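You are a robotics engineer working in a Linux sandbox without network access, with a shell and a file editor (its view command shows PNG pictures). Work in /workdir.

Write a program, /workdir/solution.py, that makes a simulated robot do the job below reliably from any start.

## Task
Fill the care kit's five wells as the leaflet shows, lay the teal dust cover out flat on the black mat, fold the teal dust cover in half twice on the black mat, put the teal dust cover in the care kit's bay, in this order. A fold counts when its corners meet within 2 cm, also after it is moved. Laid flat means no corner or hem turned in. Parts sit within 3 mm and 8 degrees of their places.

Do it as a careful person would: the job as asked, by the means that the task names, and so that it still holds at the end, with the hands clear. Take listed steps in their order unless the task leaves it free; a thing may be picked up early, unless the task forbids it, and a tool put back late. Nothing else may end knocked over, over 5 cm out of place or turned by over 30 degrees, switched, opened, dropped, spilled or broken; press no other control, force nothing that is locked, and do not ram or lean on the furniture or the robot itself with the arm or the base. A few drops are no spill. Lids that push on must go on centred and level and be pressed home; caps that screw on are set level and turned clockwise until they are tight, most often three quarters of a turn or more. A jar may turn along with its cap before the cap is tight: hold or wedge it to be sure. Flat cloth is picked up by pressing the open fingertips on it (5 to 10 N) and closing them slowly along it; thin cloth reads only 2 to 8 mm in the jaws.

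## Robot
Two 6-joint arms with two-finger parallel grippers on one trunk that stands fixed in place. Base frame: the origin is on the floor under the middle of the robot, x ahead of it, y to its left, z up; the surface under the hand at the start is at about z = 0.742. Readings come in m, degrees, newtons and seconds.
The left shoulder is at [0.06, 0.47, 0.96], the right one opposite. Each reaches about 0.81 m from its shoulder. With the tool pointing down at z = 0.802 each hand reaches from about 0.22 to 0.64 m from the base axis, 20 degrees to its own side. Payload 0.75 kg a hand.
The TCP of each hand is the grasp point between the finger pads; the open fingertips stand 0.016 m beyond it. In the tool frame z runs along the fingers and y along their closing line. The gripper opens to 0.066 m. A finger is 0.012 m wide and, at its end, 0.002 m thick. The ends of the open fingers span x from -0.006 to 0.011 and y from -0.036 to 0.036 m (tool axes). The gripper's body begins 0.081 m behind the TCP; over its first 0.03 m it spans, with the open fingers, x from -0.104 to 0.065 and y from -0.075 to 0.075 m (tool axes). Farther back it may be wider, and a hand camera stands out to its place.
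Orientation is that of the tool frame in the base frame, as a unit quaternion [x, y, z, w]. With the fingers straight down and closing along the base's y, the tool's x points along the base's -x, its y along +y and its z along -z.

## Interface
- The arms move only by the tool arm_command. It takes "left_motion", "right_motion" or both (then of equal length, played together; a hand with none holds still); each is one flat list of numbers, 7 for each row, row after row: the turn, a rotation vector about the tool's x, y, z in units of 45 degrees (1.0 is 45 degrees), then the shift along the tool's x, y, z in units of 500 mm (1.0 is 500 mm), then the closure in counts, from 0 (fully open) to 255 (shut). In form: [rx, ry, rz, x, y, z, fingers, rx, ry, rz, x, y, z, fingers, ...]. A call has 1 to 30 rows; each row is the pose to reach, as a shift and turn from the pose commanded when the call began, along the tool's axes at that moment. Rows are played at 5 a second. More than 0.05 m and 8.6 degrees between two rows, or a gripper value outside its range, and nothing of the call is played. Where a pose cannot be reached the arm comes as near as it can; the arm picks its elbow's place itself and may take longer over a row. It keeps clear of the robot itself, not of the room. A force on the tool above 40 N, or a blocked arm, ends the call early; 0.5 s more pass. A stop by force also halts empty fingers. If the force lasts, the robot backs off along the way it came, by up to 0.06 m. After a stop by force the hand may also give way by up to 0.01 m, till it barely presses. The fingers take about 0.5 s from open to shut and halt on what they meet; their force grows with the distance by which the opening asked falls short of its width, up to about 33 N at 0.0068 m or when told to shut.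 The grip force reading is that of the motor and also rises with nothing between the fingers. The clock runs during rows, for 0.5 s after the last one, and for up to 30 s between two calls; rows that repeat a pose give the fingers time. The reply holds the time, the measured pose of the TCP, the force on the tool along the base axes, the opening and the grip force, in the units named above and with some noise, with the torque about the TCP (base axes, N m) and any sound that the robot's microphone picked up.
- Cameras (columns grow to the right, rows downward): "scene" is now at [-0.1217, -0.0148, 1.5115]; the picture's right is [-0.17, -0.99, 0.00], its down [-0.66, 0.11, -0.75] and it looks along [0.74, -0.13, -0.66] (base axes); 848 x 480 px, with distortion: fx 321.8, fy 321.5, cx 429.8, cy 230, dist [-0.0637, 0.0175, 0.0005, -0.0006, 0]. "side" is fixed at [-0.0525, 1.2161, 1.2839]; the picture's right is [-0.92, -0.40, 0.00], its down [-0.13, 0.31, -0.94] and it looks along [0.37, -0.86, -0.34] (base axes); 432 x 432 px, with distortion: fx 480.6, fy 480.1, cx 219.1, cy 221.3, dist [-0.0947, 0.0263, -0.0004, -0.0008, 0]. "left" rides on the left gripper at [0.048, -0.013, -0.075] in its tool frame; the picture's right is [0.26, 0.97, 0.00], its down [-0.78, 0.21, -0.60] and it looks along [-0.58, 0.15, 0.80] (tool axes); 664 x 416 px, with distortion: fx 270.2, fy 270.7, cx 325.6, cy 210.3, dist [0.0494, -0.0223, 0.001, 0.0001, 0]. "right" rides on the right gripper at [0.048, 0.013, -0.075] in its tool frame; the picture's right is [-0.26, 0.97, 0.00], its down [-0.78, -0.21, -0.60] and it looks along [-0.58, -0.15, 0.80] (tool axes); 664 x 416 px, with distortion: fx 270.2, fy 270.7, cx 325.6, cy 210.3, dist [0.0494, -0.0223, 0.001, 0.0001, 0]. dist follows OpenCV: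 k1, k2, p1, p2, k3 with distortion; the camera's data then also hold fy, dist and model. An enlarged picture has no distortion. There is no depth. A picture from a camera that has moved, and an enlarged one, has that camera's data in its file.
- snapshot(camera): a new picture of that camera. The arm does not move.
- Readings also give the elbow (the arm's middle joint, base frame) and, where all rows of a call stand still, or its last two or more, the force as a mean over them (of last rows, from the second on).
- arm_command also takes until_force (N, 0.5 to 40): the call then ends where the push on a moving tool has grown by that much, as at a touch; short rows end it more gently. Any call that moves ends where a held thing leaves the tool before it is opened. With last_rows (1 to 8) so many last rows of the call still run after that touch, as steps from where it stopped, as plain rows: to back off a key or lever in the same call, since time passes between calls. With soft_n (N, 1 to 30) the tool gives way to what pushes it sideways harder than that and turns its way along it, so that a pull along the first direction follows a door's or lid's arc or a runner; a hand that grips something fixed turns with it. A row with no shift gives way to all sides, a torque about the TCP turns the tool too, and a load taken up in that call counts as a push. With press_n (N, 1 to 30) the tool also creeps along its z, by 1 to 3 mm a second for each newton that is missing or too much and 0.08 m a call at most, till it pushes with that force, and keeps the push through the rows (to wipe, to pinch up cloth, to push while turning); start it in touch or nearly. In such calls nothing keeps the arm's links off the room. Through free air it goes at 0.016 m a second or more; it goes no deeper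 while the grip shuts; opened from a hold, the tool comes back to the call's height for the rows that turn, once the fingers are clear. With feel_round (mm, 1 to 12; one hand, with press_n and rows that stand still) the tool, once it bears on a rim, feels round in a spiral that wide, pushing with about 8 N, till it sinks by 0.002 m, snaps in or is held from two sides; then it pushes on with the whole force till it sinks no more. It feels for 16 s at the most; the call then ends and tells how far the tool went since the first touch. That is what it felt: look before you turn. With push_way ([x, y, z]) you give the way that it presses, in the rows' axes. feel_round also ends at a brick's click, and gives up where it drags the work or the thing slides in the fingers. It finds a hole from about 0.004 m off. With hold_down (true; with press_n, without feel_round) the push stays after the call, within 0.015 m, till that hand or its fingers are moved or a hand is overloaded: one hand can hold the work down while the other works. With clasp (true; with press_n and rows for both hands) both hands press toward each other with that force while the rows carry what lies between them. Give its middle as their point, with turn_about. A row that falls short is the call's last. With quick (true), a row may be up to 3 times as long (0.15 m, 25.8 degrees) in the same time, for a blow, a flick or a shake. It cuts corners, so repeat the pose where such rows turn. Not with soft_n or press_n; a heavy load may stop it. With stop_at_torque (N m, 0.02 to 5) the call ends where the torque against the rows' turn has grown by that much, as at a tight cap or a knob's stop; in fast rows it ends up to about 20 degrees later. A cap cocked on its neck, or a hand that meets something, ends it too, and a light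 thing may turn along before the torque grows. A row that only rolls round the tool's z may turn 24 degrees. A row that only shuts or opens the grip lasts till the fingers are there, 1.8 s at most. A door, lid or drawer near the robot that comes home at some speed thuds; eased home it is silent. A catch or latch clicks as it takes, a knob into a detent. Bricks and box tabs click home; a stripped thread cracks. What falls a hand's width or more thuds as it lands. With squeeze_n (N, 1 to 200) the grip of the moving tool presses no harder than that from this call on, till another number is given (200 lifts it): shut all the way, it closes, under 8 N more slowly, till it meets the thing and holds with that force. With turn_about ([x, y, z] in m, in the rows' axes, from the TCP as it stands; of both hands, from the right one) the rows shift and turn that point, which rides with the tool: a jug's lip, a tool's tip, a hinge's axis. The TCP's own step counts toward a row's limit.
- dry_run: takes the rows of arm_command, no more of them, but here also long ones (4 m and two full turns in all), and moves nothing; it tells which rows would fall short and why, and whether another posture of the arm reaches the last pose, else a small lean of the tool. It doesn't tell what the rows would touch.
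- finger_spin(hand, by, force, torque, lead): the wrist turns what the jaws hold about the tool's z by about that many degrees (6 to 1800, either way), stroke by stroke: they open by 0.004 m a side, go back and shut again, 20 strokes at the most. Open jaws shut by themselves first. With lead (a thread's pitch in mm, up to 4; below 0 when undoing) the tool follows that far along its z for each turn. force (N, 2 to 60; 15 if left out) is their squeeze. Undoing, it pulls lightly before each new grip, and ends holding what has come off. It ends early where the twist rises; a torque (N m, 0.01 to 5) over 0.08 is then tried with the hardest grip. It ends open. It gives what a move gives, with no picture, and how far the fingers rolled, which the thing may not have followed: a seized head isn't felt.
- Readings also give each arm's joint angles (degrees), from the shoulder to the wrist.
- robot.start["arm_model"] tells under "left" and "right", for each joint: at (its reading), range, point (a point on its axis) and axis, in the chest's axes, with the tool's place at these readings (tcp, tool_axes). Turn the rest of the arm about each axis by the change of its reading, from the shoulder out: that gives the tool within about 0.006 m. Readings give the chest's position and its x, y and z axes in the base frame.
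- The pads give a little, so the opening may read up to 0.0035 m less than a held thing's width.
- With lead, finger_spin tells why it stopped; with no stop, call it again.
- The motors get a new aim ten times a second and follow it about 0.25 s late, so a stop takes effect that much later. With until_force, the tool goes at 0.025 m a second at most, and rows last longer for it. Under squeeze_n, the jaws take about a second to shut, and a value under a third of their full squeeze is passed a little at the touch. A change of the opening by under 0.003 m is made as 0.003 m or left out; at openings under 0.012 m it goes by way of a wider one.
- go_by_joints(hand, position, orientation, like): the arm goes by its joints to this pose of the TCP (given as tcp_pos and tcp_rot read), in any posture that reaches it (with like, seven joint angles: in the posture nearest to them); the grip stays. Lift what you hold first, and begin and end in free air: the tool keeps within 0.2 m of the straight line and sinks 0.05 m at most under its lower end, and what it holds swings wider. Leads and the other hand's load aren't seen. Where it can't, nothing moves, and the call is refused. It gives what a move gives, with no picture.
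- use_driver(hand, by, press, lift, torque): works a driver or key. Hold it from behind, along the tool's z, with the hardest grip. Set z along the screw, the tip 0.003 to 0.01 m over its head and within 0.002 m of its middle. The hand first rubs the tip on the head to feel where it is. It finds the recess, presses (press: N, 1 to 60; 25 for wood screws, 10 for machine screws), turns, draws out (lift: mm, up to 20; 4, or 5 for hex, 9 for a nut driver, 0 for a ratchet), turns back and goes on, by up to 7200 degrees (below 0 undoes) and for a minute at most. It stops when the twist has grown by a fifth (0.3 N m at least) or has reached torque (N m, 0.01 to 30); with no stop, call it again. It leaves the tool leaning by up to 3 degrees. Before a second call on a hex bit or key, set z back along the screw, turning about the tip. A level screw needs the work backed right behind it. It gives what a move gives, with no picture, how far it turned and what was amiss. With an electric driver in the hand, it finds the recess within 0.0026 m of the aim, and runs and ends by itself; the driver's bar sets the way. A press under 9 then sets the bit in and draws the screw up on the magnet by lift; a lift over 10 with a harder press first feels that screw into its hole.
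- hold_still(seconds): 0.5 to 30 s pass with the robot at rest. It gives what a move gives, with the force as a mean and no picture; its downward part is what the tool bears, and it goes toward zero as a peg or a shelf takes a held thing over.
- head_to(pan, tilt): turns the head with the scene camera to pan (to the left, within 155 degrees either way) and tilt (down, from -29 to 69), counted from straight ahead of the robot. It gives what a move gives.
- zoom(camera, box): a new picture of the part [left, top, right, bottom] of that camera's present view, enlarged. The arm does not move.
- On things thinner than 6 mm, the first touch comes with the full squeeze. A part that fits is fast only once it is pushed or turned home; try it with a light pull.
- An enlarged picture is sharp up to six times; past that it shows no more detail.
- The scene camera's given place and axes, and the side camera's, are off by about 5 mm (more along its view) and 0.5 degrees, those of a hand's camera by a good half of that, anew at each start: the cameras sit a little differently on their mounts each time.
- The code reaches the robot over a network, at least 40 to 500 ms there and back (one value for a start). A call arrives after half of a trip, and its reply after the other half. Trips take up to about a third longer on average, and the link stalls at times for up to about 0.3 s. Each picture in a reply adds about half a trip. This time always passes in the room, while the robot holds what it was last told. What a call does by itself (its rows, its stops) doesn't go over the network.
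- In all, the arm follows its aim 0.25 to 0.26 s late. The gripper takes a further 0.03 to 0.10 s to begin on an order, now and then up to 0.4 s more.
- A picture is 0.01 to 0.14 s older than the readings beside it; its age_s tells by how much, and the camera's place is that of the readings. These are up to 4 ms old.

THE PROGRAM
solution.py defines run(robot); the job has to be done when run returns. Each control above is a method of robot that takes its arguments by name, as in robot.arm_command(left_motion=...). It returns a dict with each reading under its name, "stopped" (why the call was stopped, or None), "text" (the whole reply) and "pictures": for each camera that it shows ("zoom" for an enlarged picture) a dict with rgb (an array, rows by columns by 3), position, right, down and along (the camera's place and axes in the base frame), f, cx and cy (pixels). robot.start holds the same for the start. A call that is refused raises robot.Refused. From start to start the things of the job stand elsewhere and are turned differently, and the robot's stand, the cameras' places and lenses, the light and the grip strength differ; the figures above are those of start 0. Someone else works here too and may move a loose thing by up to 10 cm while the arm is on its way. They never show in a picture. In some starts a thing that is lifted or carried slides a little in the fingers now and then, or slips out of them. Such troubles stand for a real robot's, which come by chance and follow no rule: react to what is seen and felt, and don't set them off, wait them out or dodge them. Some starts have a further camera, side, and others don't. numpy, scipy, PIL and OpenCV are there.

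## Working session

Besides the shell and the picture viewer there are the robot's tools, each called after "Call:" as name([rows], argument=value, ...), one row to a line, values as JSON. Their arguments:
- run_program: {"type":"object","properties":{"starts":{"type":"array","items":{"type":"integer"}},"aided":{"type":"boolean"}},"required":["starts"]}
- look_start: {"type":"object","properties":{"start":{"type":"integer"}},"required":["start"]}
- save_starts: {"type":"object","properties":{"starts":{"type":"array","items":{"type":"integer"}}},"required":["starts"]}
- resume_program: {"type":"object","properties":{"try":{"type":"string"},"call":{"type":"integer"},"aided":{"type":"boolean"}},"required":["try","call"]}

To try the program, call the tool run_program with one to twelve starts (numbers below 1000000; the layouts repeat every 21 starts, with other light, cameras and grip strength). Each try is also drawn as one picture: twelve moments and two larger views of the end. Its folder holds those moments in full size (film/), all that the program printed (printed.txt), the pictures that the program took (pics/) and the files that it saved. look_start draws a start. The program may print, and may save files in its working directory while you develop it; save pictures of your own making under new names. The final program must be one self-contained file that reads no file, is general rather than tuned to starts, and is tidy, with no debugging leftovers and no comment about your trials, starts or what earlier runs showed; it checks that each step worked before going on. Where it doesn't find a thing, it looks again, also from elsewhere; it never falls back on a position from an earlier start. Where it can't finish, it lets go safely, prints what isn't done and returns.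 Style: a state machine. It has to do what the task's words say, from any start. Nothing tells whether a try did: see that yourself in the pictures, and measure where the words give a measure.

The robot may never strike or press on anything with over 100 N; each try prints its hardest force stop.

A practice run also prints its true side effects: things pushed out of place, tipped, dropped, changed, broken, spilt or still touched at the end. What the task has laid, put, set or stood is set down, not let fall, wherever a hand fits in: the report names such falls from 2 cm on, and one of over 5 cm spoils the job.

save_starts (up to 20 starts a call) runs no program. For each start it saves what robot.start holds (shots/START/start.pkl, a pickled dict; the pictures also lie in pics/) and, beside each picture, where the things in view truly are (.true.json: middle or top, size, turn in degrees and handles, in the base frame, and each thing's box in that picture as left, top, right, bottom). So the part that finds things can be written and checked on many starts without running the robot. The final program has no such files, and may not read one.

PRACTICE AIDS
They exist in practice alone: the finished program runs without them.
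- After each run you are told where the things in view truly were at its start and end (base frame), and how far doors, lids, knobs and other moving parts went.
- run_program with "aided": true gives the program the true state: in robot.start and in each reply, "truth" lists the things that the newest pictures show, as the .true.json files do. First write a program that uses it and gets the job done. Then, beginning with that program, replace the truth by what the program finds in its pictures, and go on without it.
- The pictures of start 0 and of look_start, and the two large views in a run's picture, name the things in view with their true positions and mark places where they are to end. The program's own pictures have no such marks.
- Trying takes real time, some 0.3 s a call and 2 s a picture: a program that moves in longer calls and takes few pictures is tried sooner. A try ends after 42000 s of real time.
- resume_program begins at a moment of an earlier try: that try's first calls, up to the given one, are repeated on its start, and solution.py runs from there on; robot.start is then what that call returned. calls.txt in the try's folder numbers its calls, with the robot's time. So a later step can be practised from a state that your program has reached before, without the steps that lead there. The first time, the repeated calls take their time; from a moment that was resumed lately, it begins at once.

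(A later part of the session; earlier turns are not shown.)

```bash
cd /workdir; ls dev; wc -l dev/p*.py; cat dev/exp29.py
```

```text
004_start0.pkl
004_start3.pkl
a1.py
a2.py
a3.py
a4.py
a5.py
a6.py
a7.py
b1.py
b10.py
b11.py
b12.py
b13.py
b14.py
b2.py
b3.py
b4.py
b5.py
b6.py
b7.py
b8.py
b9.py
cache
devkit.py
drawc.py
dry.py
edge0.py
exp1.py
exp10.py
exp11.py
exp12.py
exp13.py
exp14.py
exp15.py
exp16.py
exp17.py
exp18.py
exp19.py
exp2.py
exp20.py
exp21.py
exp22.py
exp23.py
exp24.py
exp25.py
exp26.py
exp27.py
exp28.py
exp29.py
exp3.py
exp4.py
exp5.py
exp6.py
exp7.py
exp8.py
exp9.py
expa.py
kin0.py
lib0.py
mk.sh
mock.py
mock10.py
mock13.py
mock15.py
mock23.py
mock8.py
mock9.py
off.py
old
p1_base.py
p2_arm.py
p3_survey.py
p4_plan.py
p5_items.py
p6_cloth.py
p7_moves.py
p7_pinch.py
p8_job.py
p8b.txt
post.sh
run10.py
run8.py
run9.py
t.py
view.py
vis0.py
   167 dev/p1_base.py
   324 dev/p2_arm.py
   181 dev/p3_survey.py
   138 dev/p4_plan.py
   238 dev/p5_items.py
   156 dev/p6_cloth.py
   119 dev/p7_moves.py
   201 dev/p7_pinch.py
   640 dev/p8_job.py
  2164 total
def run(robot):
    global JOB
    spy,job,rig=quick_setup(robot); JOB=job; rig.look('scene'); PICS.clear()
    state=job.kw['state']
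    if state=='fold_once' and not hasattr(job,'pinches'): state='inspect'
    drive(job,state,spy.t+200,('pick_up',))
```

```bash
cd /workdir/dev; cat p8_job.py
```

```text
# ---------------------------------------------------------------- the job

# The second fold, from the middle of the strip's crease: out toward the hems (m), share of the way to the far end,
# rise (m), and the hand's swing and tilt (degrees). The last swing, past the straight line, throws the corners out.
JIB_SWING = ((0.045, -0.9, 0.06, -75, 5), (0.08, -0.55, 0.135, -45, 20), (0.1, 0.0, 0.165, 0, 30), (0.085, 0.42, 0.158, 45, 35))
JIB_LANDING = ((0.086, 0.615, 0.132, 60, 35), (0.072, 0.79, 0.1, 80, 30), (0.045, 0.93, 0.06, 105, 25),
               (0.017, 0.98, 0.03, 115, 15), (0.008, 0.985, 0.013, 95, 0))


class Job:
    def __init__(self, robot):
        self.rig = Rig(robot)
        self.mat = None
        self.blocks = []
        self.holder = None
        self.lays = 0
        self.cloth = None
        self.missed = []
        self.kit, self.leaflet, self.heap_block = None, [], []
        self.places, self.packed, self.tries = {}, set(), collections.Counter()
        self.number = self.move = self.load = self.direction = self.pinches = None

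    def rest_pose(self, name):
        arm = self.rig[name]
        bearing = SIDE[name] * 30
        return at(arm.shoulder[:2] + 0.28 * way(bearing), 1.06), attitude(bearing)

    def survey(self):
        rig = self.rig
        for name in HANDS:
            rig.jump(name, rig[name].posture(*self.rest_pose(name)))
        for pan, tilt in ((0, 48), (-15, 44), (15, 44), (0, 56)):
            rig.turn_head(pan, tilt)
            mat = find_mat(rig.look("scene"))
            if mat is None:
                continue
            camera = rig.enlarge(at(mat.outline(0.04), MAT_Z))
            fitted = fit_head(camera, mat)
            if fitted is not None:
                true, self.mat = fitted
                rig.head_turn, rig.head_shift = camera.axes.T @ true.axes, (true.pos - camera.pos) @ camera.axes
                rig.head = rig.head.placed(true.axes, true.pos)
                return "calibrate"
        raise Trouble("the black mat is not in sight")

    def calibrate(self):
        rig = self.rig
        for name in HANDS:
            arm, cameras = rig[name], []
            for attempt in range(3):
                for q, _ in lookouts(arm, self.mat, 10 if attempt == 0 else 6, attempt):
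                    rig.jump(name, q)
                    cameras.append(rig.look(name))
                misfit = fit_arm(arm, self.mat, cameras)
                if misfit < 0.5:
                    break
            else:
                raise Trouble(f"the {name} arm could not be calibrated")
            print(f"{name} arm calibrated to {misfit:.2f} px")
            rig.jump(name, arm.posture(*self.rest_pose(name)))
        return "next_item"

    def resting(self, names):
        """The rest poses of those of these hands that are elsewhere."""
        return {name: self.rest_pose(name) for name in names if length(self.rig[name].pose[0] - self.rest_pose(name)[0]) > 0.04}

    def park(self, names=HANDS):
        if self.resting(names):
            travel(self.rig, self.resting(names), self.blocks)

    # ------------------------------------------------------------ filling the wells

    def on_table(self, point):
        x, y = self.mat.local(point)
        return -0.24 < x < 0.42 and abs(y) < 0.7 and all(block.aside(np.asarray(point)) > 0 for block in self.leaflet)

    def base_at(self, point):
        """The height of what would bear a thing here; None off the table."""
        if not self.on_table(point):
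            return None
        if self.kit.block.aside(point) < 0:
            return FLOOR_Z if (point[:2] - self.kit.centre) @ self.kit.axes[0] > 0.035 else WELL_Z + 0.002
        return MAT_Z if (abs(self.mat.local(point)) < MAT_HALF).all() else TABLE_Z

    def around(self, number):
        """All that stands on the table, but for this item and the case."""
        return self.leaflet + self.heap_block + [block_of(ITEMS[k], place) for k, place in self.places.items() if k != number]

    def screens(self, kit):
        return [hull_points(ITEMS[k], kit.seat(k), WELL_Z - FLOOR_Z + 0.004) for k in self.packed]

    def see_half(self, side):
        corners = self.mat.place([[x, side * y] for x in (-0.24, 0.27) for y in (-0.1, 0.66)])
        return self.rig.enlarge(np.vstack([at(corners, TABLE_Z), at(corners, TABLE_Z + 0.08)]))

    def see_kit(self):
        """Finds the case; returns the picture that shows it."""
        for side in (-1, 1, -1):
            camera = self.see_half(side)
            for guess in filter(None, (find_kit(camera, self.on_table), self.kit)):
                kit, shares = fit_kit(camera, guess, self.screens(guess))
                if shares.sum() > 1.2:
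                    self.kit = kit
                    hook("kit", self, camera, shares)
                    return camera
        raise Trouble("the care kit is not in sight")

    def seated(self, camera, number):
        item, seat = ITEMS[number], self.kit.seat(number)
        sighting = sight_near(camera, item, seat, 0.0)
        if sighting is None:
            return False
        place, share = fit_place(item, [sighting], seat, np.diag([0.0007, 0.0007, 0.01]))
        hook("seated", self, number, place.foot - seat.foot, share)
        return share > 0.3 and length(place.foot - seat.foot) < 0.007

    def see_table(self):
        """Finds the leaflet, the case, the containers and the heap of the dust cover."""
        self.leaflet = self.leaflet or find_leaflet(self.rig.head, self.mat)
        cameras = [self.see_kit()]
        self.packed = {k for k in range(len(ITEMS)) if self.seated(cameras[0], k)}
        self.places = {k: self.kit.seat(k) for k in self.packed}
        if len(self.packed) < len(ITEMS):
            cameras.append(self.see_half(1))
            hook("left", self, cameras[1])
            self.see_items(cameras)
            heaps = [find_cloth(camera) for camera in cameras]
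            self.heap_block = [Heap(heap) for heap in heaps if heap is not None]
        else:
            self.heap_block = []
        self.blocks = self.around(None) + [self.kit.block]

    def see_items(self, cameras):
        for k in set(range(len(ITEMS))) - set(self.places):
            fits = [fit for fit in (find_item(camera, ITEMS[k], self.base_at) for camera in cameras) if fit]
            if fits:
                self.places[k] = max(fits, key=lambda fit: fit[0])[1]
                hook("found", self, k, fits)

    def next_item(self):
        self.park()
        self.see_table()
        waiting = [k for k in range(len(ITEMS)) if k not in self.packed and self.tries[k] < 7]
        if not waiting:
            self.heap_block = []
            self.blocks = self.around(None) + [self.kit.block]
            return "inspect"
        self.number = waiting[0]
        self.tries[self.number] += 1
        return "plan_item" if self.number in self.places else "search"

    def search(self):
        """Looks for a container with the hand cameras, from above."""
        rig, (x, y) = self.rig, self.mat.centre
        for name, spot in (("left", (x - 0.1, y + 0.45)), ("left", (x + 0.05, y + 0.3)), ("left", (x, max(y, 0.0))),
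                           ("right", (x, min(y, 0.0))), ("right", (x - 0.05, y - 0.4))):
            goal = leaned(rig[name], at(spot, 0.98), attitude(rig[name].bearing(spot), -10))
            travel(rig, {name: goal, **self.resting([OTHER[name]])}, self.blocks, FULL_OPENING)
            self.see_items([rig.look(name)])
            if self.number in self.places:
                return "plan_item"
        self.tries[self.number] += 3
        raise Trouble(f"the {ITEMS[self.number].name} is not in sight")

    def free_spots(self, item, blocks, cost):
        """Level places with room round them, the cheapest first."""
        spots = Grid(self.mat.centre - [0.17, 0.25], self.mat.centre + [0.14, 0.58], 0.02).xy.reshape(-1, 2)
        room = np.min([block.aside(spots) for block in blocks], 0) - item.radius
        edge = abs((abs(self.mat.local(spots)) - MAT_HALF).max(1)) - item.radius
        costs = np.where((room > 0.025) & (edge > 0.006), cost(spots) + 40 * np.maximum(0.07 - room, 0), np.inf)
        return [at(spots[k], self.base_at(spots[k])) for k in np.argsort(costs)[:24] if costs[k] < np.inf]

    def moves(self):
        """Ways to get the container into its well or nearer to that, the most direct first."""
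        item, place, seat = ITEMS[self.number], self.places[self.number], self.kit.seat(self.number)
        arms, others = list(self.rig.arms.values()), self.around(self.number)
        blocks = others + [self.kit.block] * bool(self.kit.block.aside(middle_of(item, place)) > 0)

        def stretch(spots):
            return sum(40 * np.maximum(length(spots - arm.shoulder[:2]) - 0.55, 0) for arm in arms) + 8 * abs(spots[:, 0] - 0.38)

        if stands(place):
            yield plan_move(arms, item, place, seat, others, True)
        for spot in self.free_spots(item, others + [self.kit.block], stretch):
            move = length(spot - place.foot) > 0.03 and plan_move(arms, item, place, Place(spot, UP), blocks)
            if move and plan_move(arms, item, move.goal, seat, others, True):
                yield move
        near = self.free_spots(item, others + [self.kit.block],
                               lambda spots: 10 * length(spots - [0.38, np.clip(place.foot[1], -0.35, 0.45)]))[::3]
        for spot in near:
            yield plan_move(arms, item, place, Place(spot, UP), blocks)
        for spot, arm in itertools.product(near, arms):
            yield plan_move([arm], item, place, lying(item, spot, arm.bearing(spot) + 180, spot[2]), blocks)

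    def plan_item(self):
        self.move = next(filter(None, self.moves()), None)
        if self.move is None:
            self.tries[self.number] += 3
            raise Trouble(f"no hand can take the {ITEMS[self.number].name} where it is")
        hook("plan", self)
        return "grasp"

    def grasp(self):
        """Looks at the container again from just above, and takes it."""
        rig, move, item, place = self.rig, self.move, ITEMS[self.number], self.places[self.number]
        name, arm, opening = move.name, rig[move.name], clear_opening(item)
        upright_on_base = place.axis[2] > 0.999 and self.kit.block.aside(place.foot) > 0
        sightings = [] if upright_on_base else [sight_near(rig.enlarge(hull_points(item, place), 12), item, place, 0.01)]
        above = block_of(item, place).top + (0.015 if upright_on_base else 0.06)
        hover = lifted(arm, grip_pose(place, move.take, move.height, move.depth), above)
        self.blocks = self.around(None) + [self.kit.block]
        travel(rig, {name: hover, **self.resting([OTHER[name]])}, self.blocks, opening, 0.87)
        camera = rig.look(name)
        sightings.append(sight_near(camera, item, place, 0.01 if upright_on_base else 0.05))
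        if None in sightings:
            raise Trouble(f"the {item.name} is no longer where it was")
        if upright_on_base:
            seen, share = fit_place(item, sightings, place, 0.01 * np.eye(3)[:2])
        else:
            seen, share = fit_place(item, sightings, place, 0.02 * np.eye(3), 15 * np.eye(3))
        hook("grasp", self, camera, place, seen, share)
        if share < 0.3:
            raise Trouble(f"the {item.name} does not stand as it did")
        self.places[self.number] = seen
        if length(middle_of(item, seen) - middle_of(item, place)) > 0.01 or seen.axis @ place.axis < 0.985:
            self.tries[self.number] += 1
            return "plan_item" if self.tries[self.number] < 7 else "next_item"
        pose = grip_pose(seen, swing_onto(place.axis, seen.axis) @ move.take, move.height, move.depth)
        if not rig.move({name: [pose]}, 0.08):
            raise Trouble(f"the hand was stopped at the {item.name}")
        rig.settle({name: pose}, 0.0012, 2)
        for _ in range(2):
            if rig.jaws([name], 0.0, squeeze_n=SQUEEZE):
                break
        if not grips(arm, item):
            self.release(opening)
            raise Slip(f"the fingers missed the {item.name}")
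        camera = rig.look(name)
        sighting = sight_near(camera, item, seen, 0.005)
        if upright_on_base and sighting is not None:
            seen = fit_place(item, [sighting], seen, 0.0004 * np.eye(3)[:2])[0]
        self.load = Load(arm, item, seen, camera)
        hook("held", self, camera)
        return "deliver"

    def bring(self, place, axes):
        """Carries the load to this place in the air."""
        load, name = self.load, self.move.name
        goal = load.pose_for(place, axes)
        goal = leaned(load.arm, goal[0] + goal[1] @ TIP, goal[1], 0.587)
        lowest = load.arm.tip[2] + 0.025
        postures = route(self.rig, {name: goal}, self.around(self.number) + [self.kit.block],
                         lowest + np.arange(0, 0.17, 0.02), load.points)
        carry_along(self.rig, postures)
        if not load.held():
            raise Slip(f"the {load.item.name} has slipped")
        self.rig.arrive(postures)

    def deliver(self):
        """Carries the container to just above its goal, and looks how it sits in the hand."""
        move, load = self.move, self.load
        goal = self.kit.seat(self.number, WELL_Z + 0.032) if move.packs else Place(move.goal.foot + 0.02 * UP, move.goal.axis)
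        self.bring(goal, move.put)
        camera = self.rig.look(move.name)
        hook("over", self, camera)
        load.review(camera)
        if not move.packs:
            return "set_down"
        grown = load.item._replace(radius=load.item.radius + 0.0015)
        kit, shares = fit_kit(camera, self.kit, self.screens(self.kit) + [hull_points(grown, load.place, -0.002)])
        hook("wells", self, kit, shares)
        if shares[self.number] > 0.4 or shares.sum() > 0.8:
            self.kit = kit
            return "insert"
        self.tries[self.number] += 1
        self.bring(Place(self.places[self.number].foot + 0.02 * UP, UP), move.take)
        self.move = move._replace(goal=self.places[self.number], put=move.take, packs=False)
        return "set_down"

    def lower(self, place, rows):
        """Takes the load on to a place just below; returns by how much it stays above it."""
        rig, name = self.rig, self.move.name
        rig.send({name: rig.creep(name, self.load.pose_for(place, self.move.put), rows)})
        hook("lowered", self, place)
        if not self.load.held():
            raise Slip(f"the {self.load.item.name} has slipped")
        return self.load.place.foot[2] - place.foot[2]

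    def release(self, opening):
        name, self.load = self.move.name, None
        self.rig.move({name: [self.rig[name].pose]}, opening=opening, squeeze_n=200)

    def set_down(self):
        goal = self.move.goal
        self.lower(Place(goal.foot + 0.006 * UP, goal.axis), 2)
        for depth in (0.002, 0.005):
            if self.lower(Place(goal.foot - depth * UP, goal.axis), 2) > 0.0015:
< truncated lines 299-357 >
... self.cloth is not None and (self.holder or not self.cloth.cut_off):
                break
        if self.cloth is None:
            raise Trouble("the dust cover is not in sight")
        return self.cloth

    def lies_flat(self, cloth):
        corners = cloth.corners()
        sides = length(corners - np.roll(corners, -1, 0)) - np.tile(CLOTH, 2)
        print("flat?", round(cloth.area / CLOTH.prod(), 3), sides.round(3), abs(self.mat.local(corners)).max(0).round(3))
        return cloth.area > 0.95 * CLOTH.prod() and abs(sides).max() < 0.02 and (abs(self.mat.local(corners)) < MAT_HALF).all()

    def inspect(self):
        self.holder = None
        self.park()
        cloth = self.see_cloth("inspect")
        if self.lies_flat(cloth):
            print("the dust cover lies flat")
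            return "smooth"
        hems = cloth.long_hems()
        print("hems", [round(hem[0], 2) for hem in hems])
        for doubt, *tips in hems:
            if doubt < 1.5 and self.lays < 4:
                pinches = self.plan_pair(cloth, tips)
                if pinches:
                    self.lays += 1
                    return "lay_flat" if self.take(pinches) else "inspect"
        self.lays = 0
        return "pick_up"

    def plan_pair(self, cloth, tips):
        """Pinches for the left and the right hand at these two tips, or None."""
        pinches = {}
        for name, tip in zip(HANDS, tips):
            pinches[name] = plan_tip_pinch(self.rig[name], cloth, tip, self.blocks)
        if None in pinches.values():
            return None
        gap = between_hands(*(plan.pose() for plan in pinches.values()))
        return pinches if gap > 0.02 else None

    def take(self, pinches):
        """Pinches the cloth; unless every hand gets hold of it, they all put it down again."""
        if len(pinch(self.rig, pinches, self.blocks)) == len(pinches):
            self.missed = []
            return True
        print("a pinch missed the dust cover")
        self.missed += [plan.point for plan in pinches.values()]
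        self.put_down(pinches)
        return False

    def put_down(self, names):
        rig = self.rig
        held = [name for name in names if holds(rig[name])]
        if held:
            rig.move({name: [leaned(rig[name], at(rig[name].tip, MAT_Z + 0.012), rig[name].pose[1], 0.585)] for name in held}, 0.1)
        let_go(rig, dict.fromkeys(names, np.zeros(2)))

    def pick_up(self):
        """Takes the tip that looks most like a corner."""
        cloth, options = self.cloth, []
        for tip, name in itertools.product(cloth.tips, HANDS):
            plan = plan_tip_pinch(self.rig[name], cloth, tip, self.blocks)
            if plan:
                missed = sum(length(point - plan.point) < 0.03 for point in self.missed)
                options.append((max(tip.angle, 100) / 20 + 10 * tip.clutter + 0.3 * plan.cost + missed, name, plan))
        if not options:
            raise Trouble("no hand can pinch the dust cover where it lies")
        _, name, plan = min(options, key=lambda option: option[0])
        if not self.take({name: plan}):
            return "inspect"
        self.holder = name
        return "trail"

    def trail(self):
        """Lets the cloth hang from one hand and trails it over the mat: what hung lowest is a corner."""
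        rig, name = self.rig, self.holder
        arm, side, middle = rig[name], SIDE[name], self.mat.centre
        spot, direction = np.array([middle[0] - 0.1, np.clip(-0.16 * side, middle[1] - 0.17, middle[1] + 0.17)]), way(72 * side)
        azimuth, tip = azimuth_of(arm.pose[1]), arm.tip
        carry(rig, {name: [upright(arm, tip + 0.12 * UP, azimuth), upright(arm, at((tip[:2] + spot) / 2, 1.1), azimuth),
                           upright(arm, at(spot, 1.27), arm.bearing(spot))]}, 0.18)
        rig.wait(1.0)
        carry(rig, {name: [upright(arm, at(spot + direction * out, z), arm.bearing(spot))
                           for out, z in ((0.1, 1.2), (0.22, 1.09), (0.33, 0.99), (0.44, 0.95))]})
        self.direction = direction
        return "take_tail"

    def tail_of(self, cloth):
        tip = min(cloth.tips, key=lambda tip: tip.point @ self.direction)
        outermost = cloth.points[np.argmin(cloth.points @ self.direction)]
        return tip if (tip.point - outermost) @ self.direction < 0.015 else cloth.tip_at(outermost)

    def take_tail(self):
        rig, name, other = self.rig, self.holder, OTHER[self.holder]
        cloth = self.see_cloth("tail")
        tail = self.tail_of(cloth)
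        reach = length(at(tail.point, MAT_Z) - rig[name].tip)
        print("tail", tail, "reach", reach)
        if reach > 0.455:
            for _ in range(3):
                plan = plan_tip_pinch(rig[other], cloth, tail, self.blocks)
                if plan is None:
                    break
                if pinch(rig, {other: plan}, self.blocks):
                    return "lay_diagonal"
                let_go(rig, {other: -self.direction})
                self.park([other])
                cloth = self.see_cloth("tail")
                tail = self.tail_of(cloth)
        self.heap(tail.point + self.direction * min(0.28, 0.7 * reach))
        for _ in range(3):
            self.park()
            cloth = self.see_cloth("tail2")
            tail = self.tail_of(cloth)
            plans = [(plan_tip_pinch(rig[hand], cloth, tail, self.blocks), hand) for hand in HANDS]
            plans = sorted((option for option in plans if option[0]), key=lambda option: option[0].cost)
            if not plans:
                break
            if self.take({plans[0][1]: plans[0][0]}):
                self.holder = plans[0][1]
                return "trail"
        return "inspect"

    def heap(self, place):
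        """Sets what the holding hand has down on the mat."""
        name, self.holder = self.holder, None
        arm = self.rig[name]
        place = self.mat.place(np.clip(self.mat.local(place), 0.07 - MAT_HALF, MAT_HALF - 0.07))
        carry(self.rig, {name: [upright(arm, at(place, MAT_Z + 0.04), azimuth_of(arm.pose[1]))]}, 0.16)
        let_go(self.rig, {name: np.zeros(2)}, 0.04)

    def carry_pair(self, steps, azimuths, speed=0.13):
        """Both hands, level with each other, through steps of (x, y, z, distance between them)."""
        carry(self.rig, {name: [upright(self.rig[name], [x, y + SIDE[name] * apart / 2, z], azimuths[name])
                                for x, y, z, apart in steps] for name in HANDS}, speed)

    def lay_diagonal(self):
        """Held by two opposite corners, the cloth lands as two triangles, with a long hem on top."""
        rig, (x, y) = self.rig, self.mat.centre + [0, 0.02]
        azimuths = {name: -45 * SIDE[name] for name in HANDS}
        middle = (rig["left"].tip + rig["right"].tip) / 2
        self.carry_pair([(x - 0.06, (middle[1] + y) / 2, 1.0, 0.38), (x - 0.12, y, 1.05, 0.44), (x - 0.2, y, 1.03, 0.475)], azimuths)
        rig.wait(0.7)
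        self.carry_pair([(x - 0.19, y, 0.99, 0.475), (x + 0.04, y, 0.78, 0.475), (x + 0.09, y, 0.76, 0.475),
                         (x + 0.1, y, 0.752, 0.475)], azimuths, 0.11)
        let_go(rig, {name: way(45 * SIDE[name]) for name in HANDS})
        return "inspect"

    def lay_flat(self):
        """Held by the ends of a long hem, the cloth hangs open and is drawn out over the mat."""
        rig, (x, y) = self.rig, self.mat.centre - [0, 0.015 * np.sign(self.mat.centre[1]) - 0.005]
        between = rig["left"].tip - rig["right"].tip
        azimuths = {name: azimuth_of(rig[name].pose[1]) + 90 - heading(between) for name in HANDS}
        middle, apart = rig["right"].tip + between / 2, CLOTH[1] - 0.024
        self.carry_pair([(middle[0] / 2 + 0.19, (middle[1] + y) / 2, 0.98, min(length(between), apart)),
                         (x - 0.13, y, 1.09, apart), (x - 0.21, y, 1.07, apart)], azimuths)
        rig.wait(0.7)
        hook("hung", self)
        self.carry_pair([(x - 0.19, y, 1.03, apart), (x + 0.03, y, 0.815, apart), (x + 0.085, y, 0.772, apart),
                         (x + 0.11, y, 0.756, apart + 0.004), (x + 0.118, y, 0.75, apart + 0.006)], azimuths, 0.1)
        let_go(rig, {name: way(30 * SIDE[name]) for name in HANDS})
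        return "inspect"

    # ------------------------------------------------------------ folding and stowing

    def see_folded(self, size, tag):
        """The cloth's outline, which has to be about a rectangle of this size."""
        self.park()
        cloth = self.see_cloth(tag)
        sides = cloth.rectangle()[2]
        if abs(sides - size).max() > 0.07 or not 0.75 < cloth.area / size.prod() < 1.45:
            raise Trouble("the dust cover has come out of its fold")
        return cloth

    def take_best(self, options):
        """Pinches in the best of these ways that keeps the hands apart; returns the pinches, or None after a miss."""
        choices = sorted(itertools.product(*options.values()), key=lambda plans: sum(plan.cost for plan in plans))
        for plans in choices:
            if len(plans) == 1 or between_hands(plans[0].pose(), plans[1].pose(), plans[0].opening) > 0.02:
                pinches = dict(zip(options, plans))
                return pinches if self.take(pinches) else None
        raise Trouble("the hands cannot pinch the dust cover where it lies")

    def smooth(self):
        """Presses down the corners, which curl where they were pinched."""
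        corners = self.cloth.hem_corners()
        spots = corners + 0.013 * (unit(np.roll(corners, 1, 0) - corners) + unit(np.roll(corners, -1, 0) - corners)) / math.sqrt(2)
        dab(self.rig, {"left": spots[1], "right": spots[2]}, self.blocks)
        dab(self.rig, {"left": spots[0], "right": spots[3]})
        hook("stage", self, "smoothed")
        return "fold_once"

    def drape(self, goal, floors=None):
        """Lets the two halves hang from the pinched crease, and draws them out toward the robot till it is at the goal."""
        rig, turn = self.rig, 90 - heading(self.pinches["left"].point - self.pinches["right"].point)
        start = (rig["left"].tip + rig["right"].tip)[:2] / 2
        first = (start, 0.1, 0) if floors is None else (start + [0.11, 0], 0.13, turn)
        carry(rig, held_path(rig, self.pinches, [first, (goal + [0.208, 0], 0.163, turn)]), 0.1)
        rig.wait(0.6)
        hook("hanging", self)
        steps = ((0.208, 0.139), (0.188, 0.118), (0.138, 0.109), (0.078, 0.079), (0.026, 0.035), (0.007, 0.013), (0.0, 0.007))
        carry(rig, held_path(rig, self.pinches, [(goal + [ahead, 0], rise, turn) for ahead, rise in steps], floors), 0.08)
        hook("stage", self, "laid")

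    def fold_once(self):
        """Both hands pinch up the line midway between the long hems, so that the halves hang level from it."""
        cloth, (x, y) = self.cloth, self.mat.centre
        box, corners, options = cloth.box(), cloth.corners(), {}
        across, along = unit(box[1] - box[0]), unit(box[0] - box[3])
        for name, ends in zip(HANDS, (corners[:2], corners[:1:-1])):
            out = SIDE[name] * along
            hems = [cloth.edge(end - 0.06 * out, sign * across) for end, sign in zip(ends, (-1, 1))]
            middle = cloth.edge(np.mean(hems, 0) + 0.06 * out + 0.002 * across, out)
            options[name] = pinch_options(self.rig[name], middle - 0.014 * out, heading(across), 0.052, (1, 1), 0, self.blocks)
        options["right"] = [plan for plan in options["right"] if wrap(plan.azimuth) < 0]  # leaves the wrist a half turn
        self.pinches = self.take_best(options)
        if self.pinches is None:
            return "inspect"
        hook("ridge", self, self.pinches)
        self.drape(np.array([x - 0.135, np.clip(-0.1, y - 0.015, y + 0.015)]))
        return "fold_twice" if y < -0.05 else "shift_strip"

    def shift_strip(self):
        """Lays the strip again, with its left half on the mat where the right hand can reach all of that."""
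        x, y = self.mat.centre
        self.drape(np.array([x - 0.08, max(-0.11, y - 0.22)]), {"right": 0.045})
        return "fold_twice"

    def fold_twice(self):
        """The right hand keeps its pinch and swings its half over onto the other, like a jib on the strip's middle."""
        rig, arm = self.rig, self.rig["right"]
        start, goal = arm.tip[:2], rig["left"].tip[:2]
        let_go(rig, {"left": way(180)}, 0.05)
        self.park(["left"])
        hook("stage", self, "one held")
        middle, along = (start + goal) / 2, (goal - start) / 2
        across = -normal_of(unit(along))

        def poses(steps):
            return {"right": [leaned(arm, at(middle + out * across + share * along, MAT_Z + rise),
                                     attitude(heading(across) + swing, tilt), 0.585) for out, share, rise, swing, tilt in steps]}

        carry(rig, poses(JIB_SWING), 0.11)
        rig.wait(0.5)
        hook("jib", self, middle, across, along)
        carry(rig, poses(JIB_LANDING), 0.07)
        hook("jib", self, middle, across, along)
        let_go(rig, {"right": -across}, 0.045)
        return "stow"

    def stow(self):
        """The right hand takes the packet by its spine and trails it over the case's rim, so that the corners stay stacked."""
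        rig, cloth, opening = self.rig, self.see_folded(PACKET, "packet"), 0.056
        middle, out, sides = cloth.rectangle()
        out = -out * np.sign(out[1])
        near = middle + out * (sides[1] / 2 - 0.04)
        near = np.mean([cloth.edge(near + side * sides[0] / 2, side) for side in (normal_of(out), -normal_of(out))], 0)
        spot = cloth.edge(near + 0.03 * out, out)
        options = pinch_options(rig["right"], spot - out * (opening / 2 - 0.008), heading(out), opening, (4, 0), -1, self.blocks)
        pinches = self.take_best({"right": (plan for plan in options if abs(wrap(plan.azimuth - 20)) < 90)})
        if pinches is None:
            return "stow"
        hook("stage", self, "scooped")
        start, turn, (x, y) = pinches["right"].shut(), wrap(-90 - heading(out)), self.kit.bay - [0.015, 0]
        steps = [(start + 0.01 * out, 0.07, 0), (start + 0.3 * ([x, y + 0.05] - start) + 0.02 * out, 0.115, turn / 2)]
        steps += [([x, y + aside], rise, turn) for aside, rise in
                  ((0.03, 0.125), (0.0, 0.125), (-0.04, 0.11), (-0.067, 0.07), (-0.075, 0.03), (-0.075, 0.008))]
        carry(rig, held_path(rig, pinches, steps), 0.08)
        hook("stage", self, "laid")
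        let_go(rig, {"right": np.zeros(2)}, 0.025)
        self.park()
        hook("bay", self)
        return None

    def recover(self):
        """After a slip: sets down what a hand still holds, and looks afresh."""
        held = [name for name in HANDS if holds(self.rig[name])]
        if len(held) == 1:
            self.holder = held[0]
            let_go(self.rig, {OTHER[held[0]]: np.zeros(2)})
            self.park([OTHER[held[0]]])
            return "trail"
        self.put_down(HANDS)
        return "inspect"
```

Call:
resume_program(try="039_start10", call=46, aided=true)

```text
start 10: the program ran to its end; ended at 229 s after 39 calls; force stops 0; side effects: none; picture: runs/056_start10/film.png
truly, at the start (base frame, m): small grease tub middle [0.395, 0.421, 0.764], turned -59.0 degrees; oil dropper bottle middle [0.548, 0.208, 0.789], turned -84.0 degrees; spare tap tube middle [0.321, 0.266, 0.784], turned -54.0 degrees; push grease gun middle [0.402, 0.249, 0.789], turned 126.0 degrees; fuse vial middle [0.3, 0.203, 0.768], turned -14.0 degrees; teal dust cover middle [0.534, -0.094, 0.767], its own corners [[0.539, -0.053, 0.748], [0.649, -0.088, 0.743], [0.49, -0.056, 0.779], [0.368, -0.116, 0.743]], 20% lying open; black mat top [0.48, -0.08, 0.742], turned -90.0 degrees; care kit's bay top [0.515, -0.475, 0.744], turned -90.0 degrees; care kit case middle [0.482, -0.475, 0.757], turned -90.0 degrees
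truly, at the end (base frame, m): small grease tub middle [0.395, 0.421, 0.764], turned -59.0 degrees; oil dropper bottle middle [0.541, 0.218, 0.789], turned -85.0 degrees; spare tap tube middle [0.321, 0.266, 0.784], turned -54.0 degrees; push grease gun middle [0.402, 0.249, 0.789], turned 126.0 degrees; fuse vial middle [0.3, 0.203, 0.768], turned -14.0 degrees; teal dust cover middle [0.489, -0.505, 0.752], its own corners [[0.561, -0.404, 0.745], [0.562, -0.402, 0.75], [0.549, -0.403, 0.753], [0.551, -0.414, 0.759]], 22% lying open; black mat top [0.48, -0.08, 0.742], turned -90.0 degrees; care kit's bay top [0.515, -0.475, 0.744], turned -90.0 degrees; care kit case middle [0.482, -0.475, 0.757], turned -90.0 degrees
```

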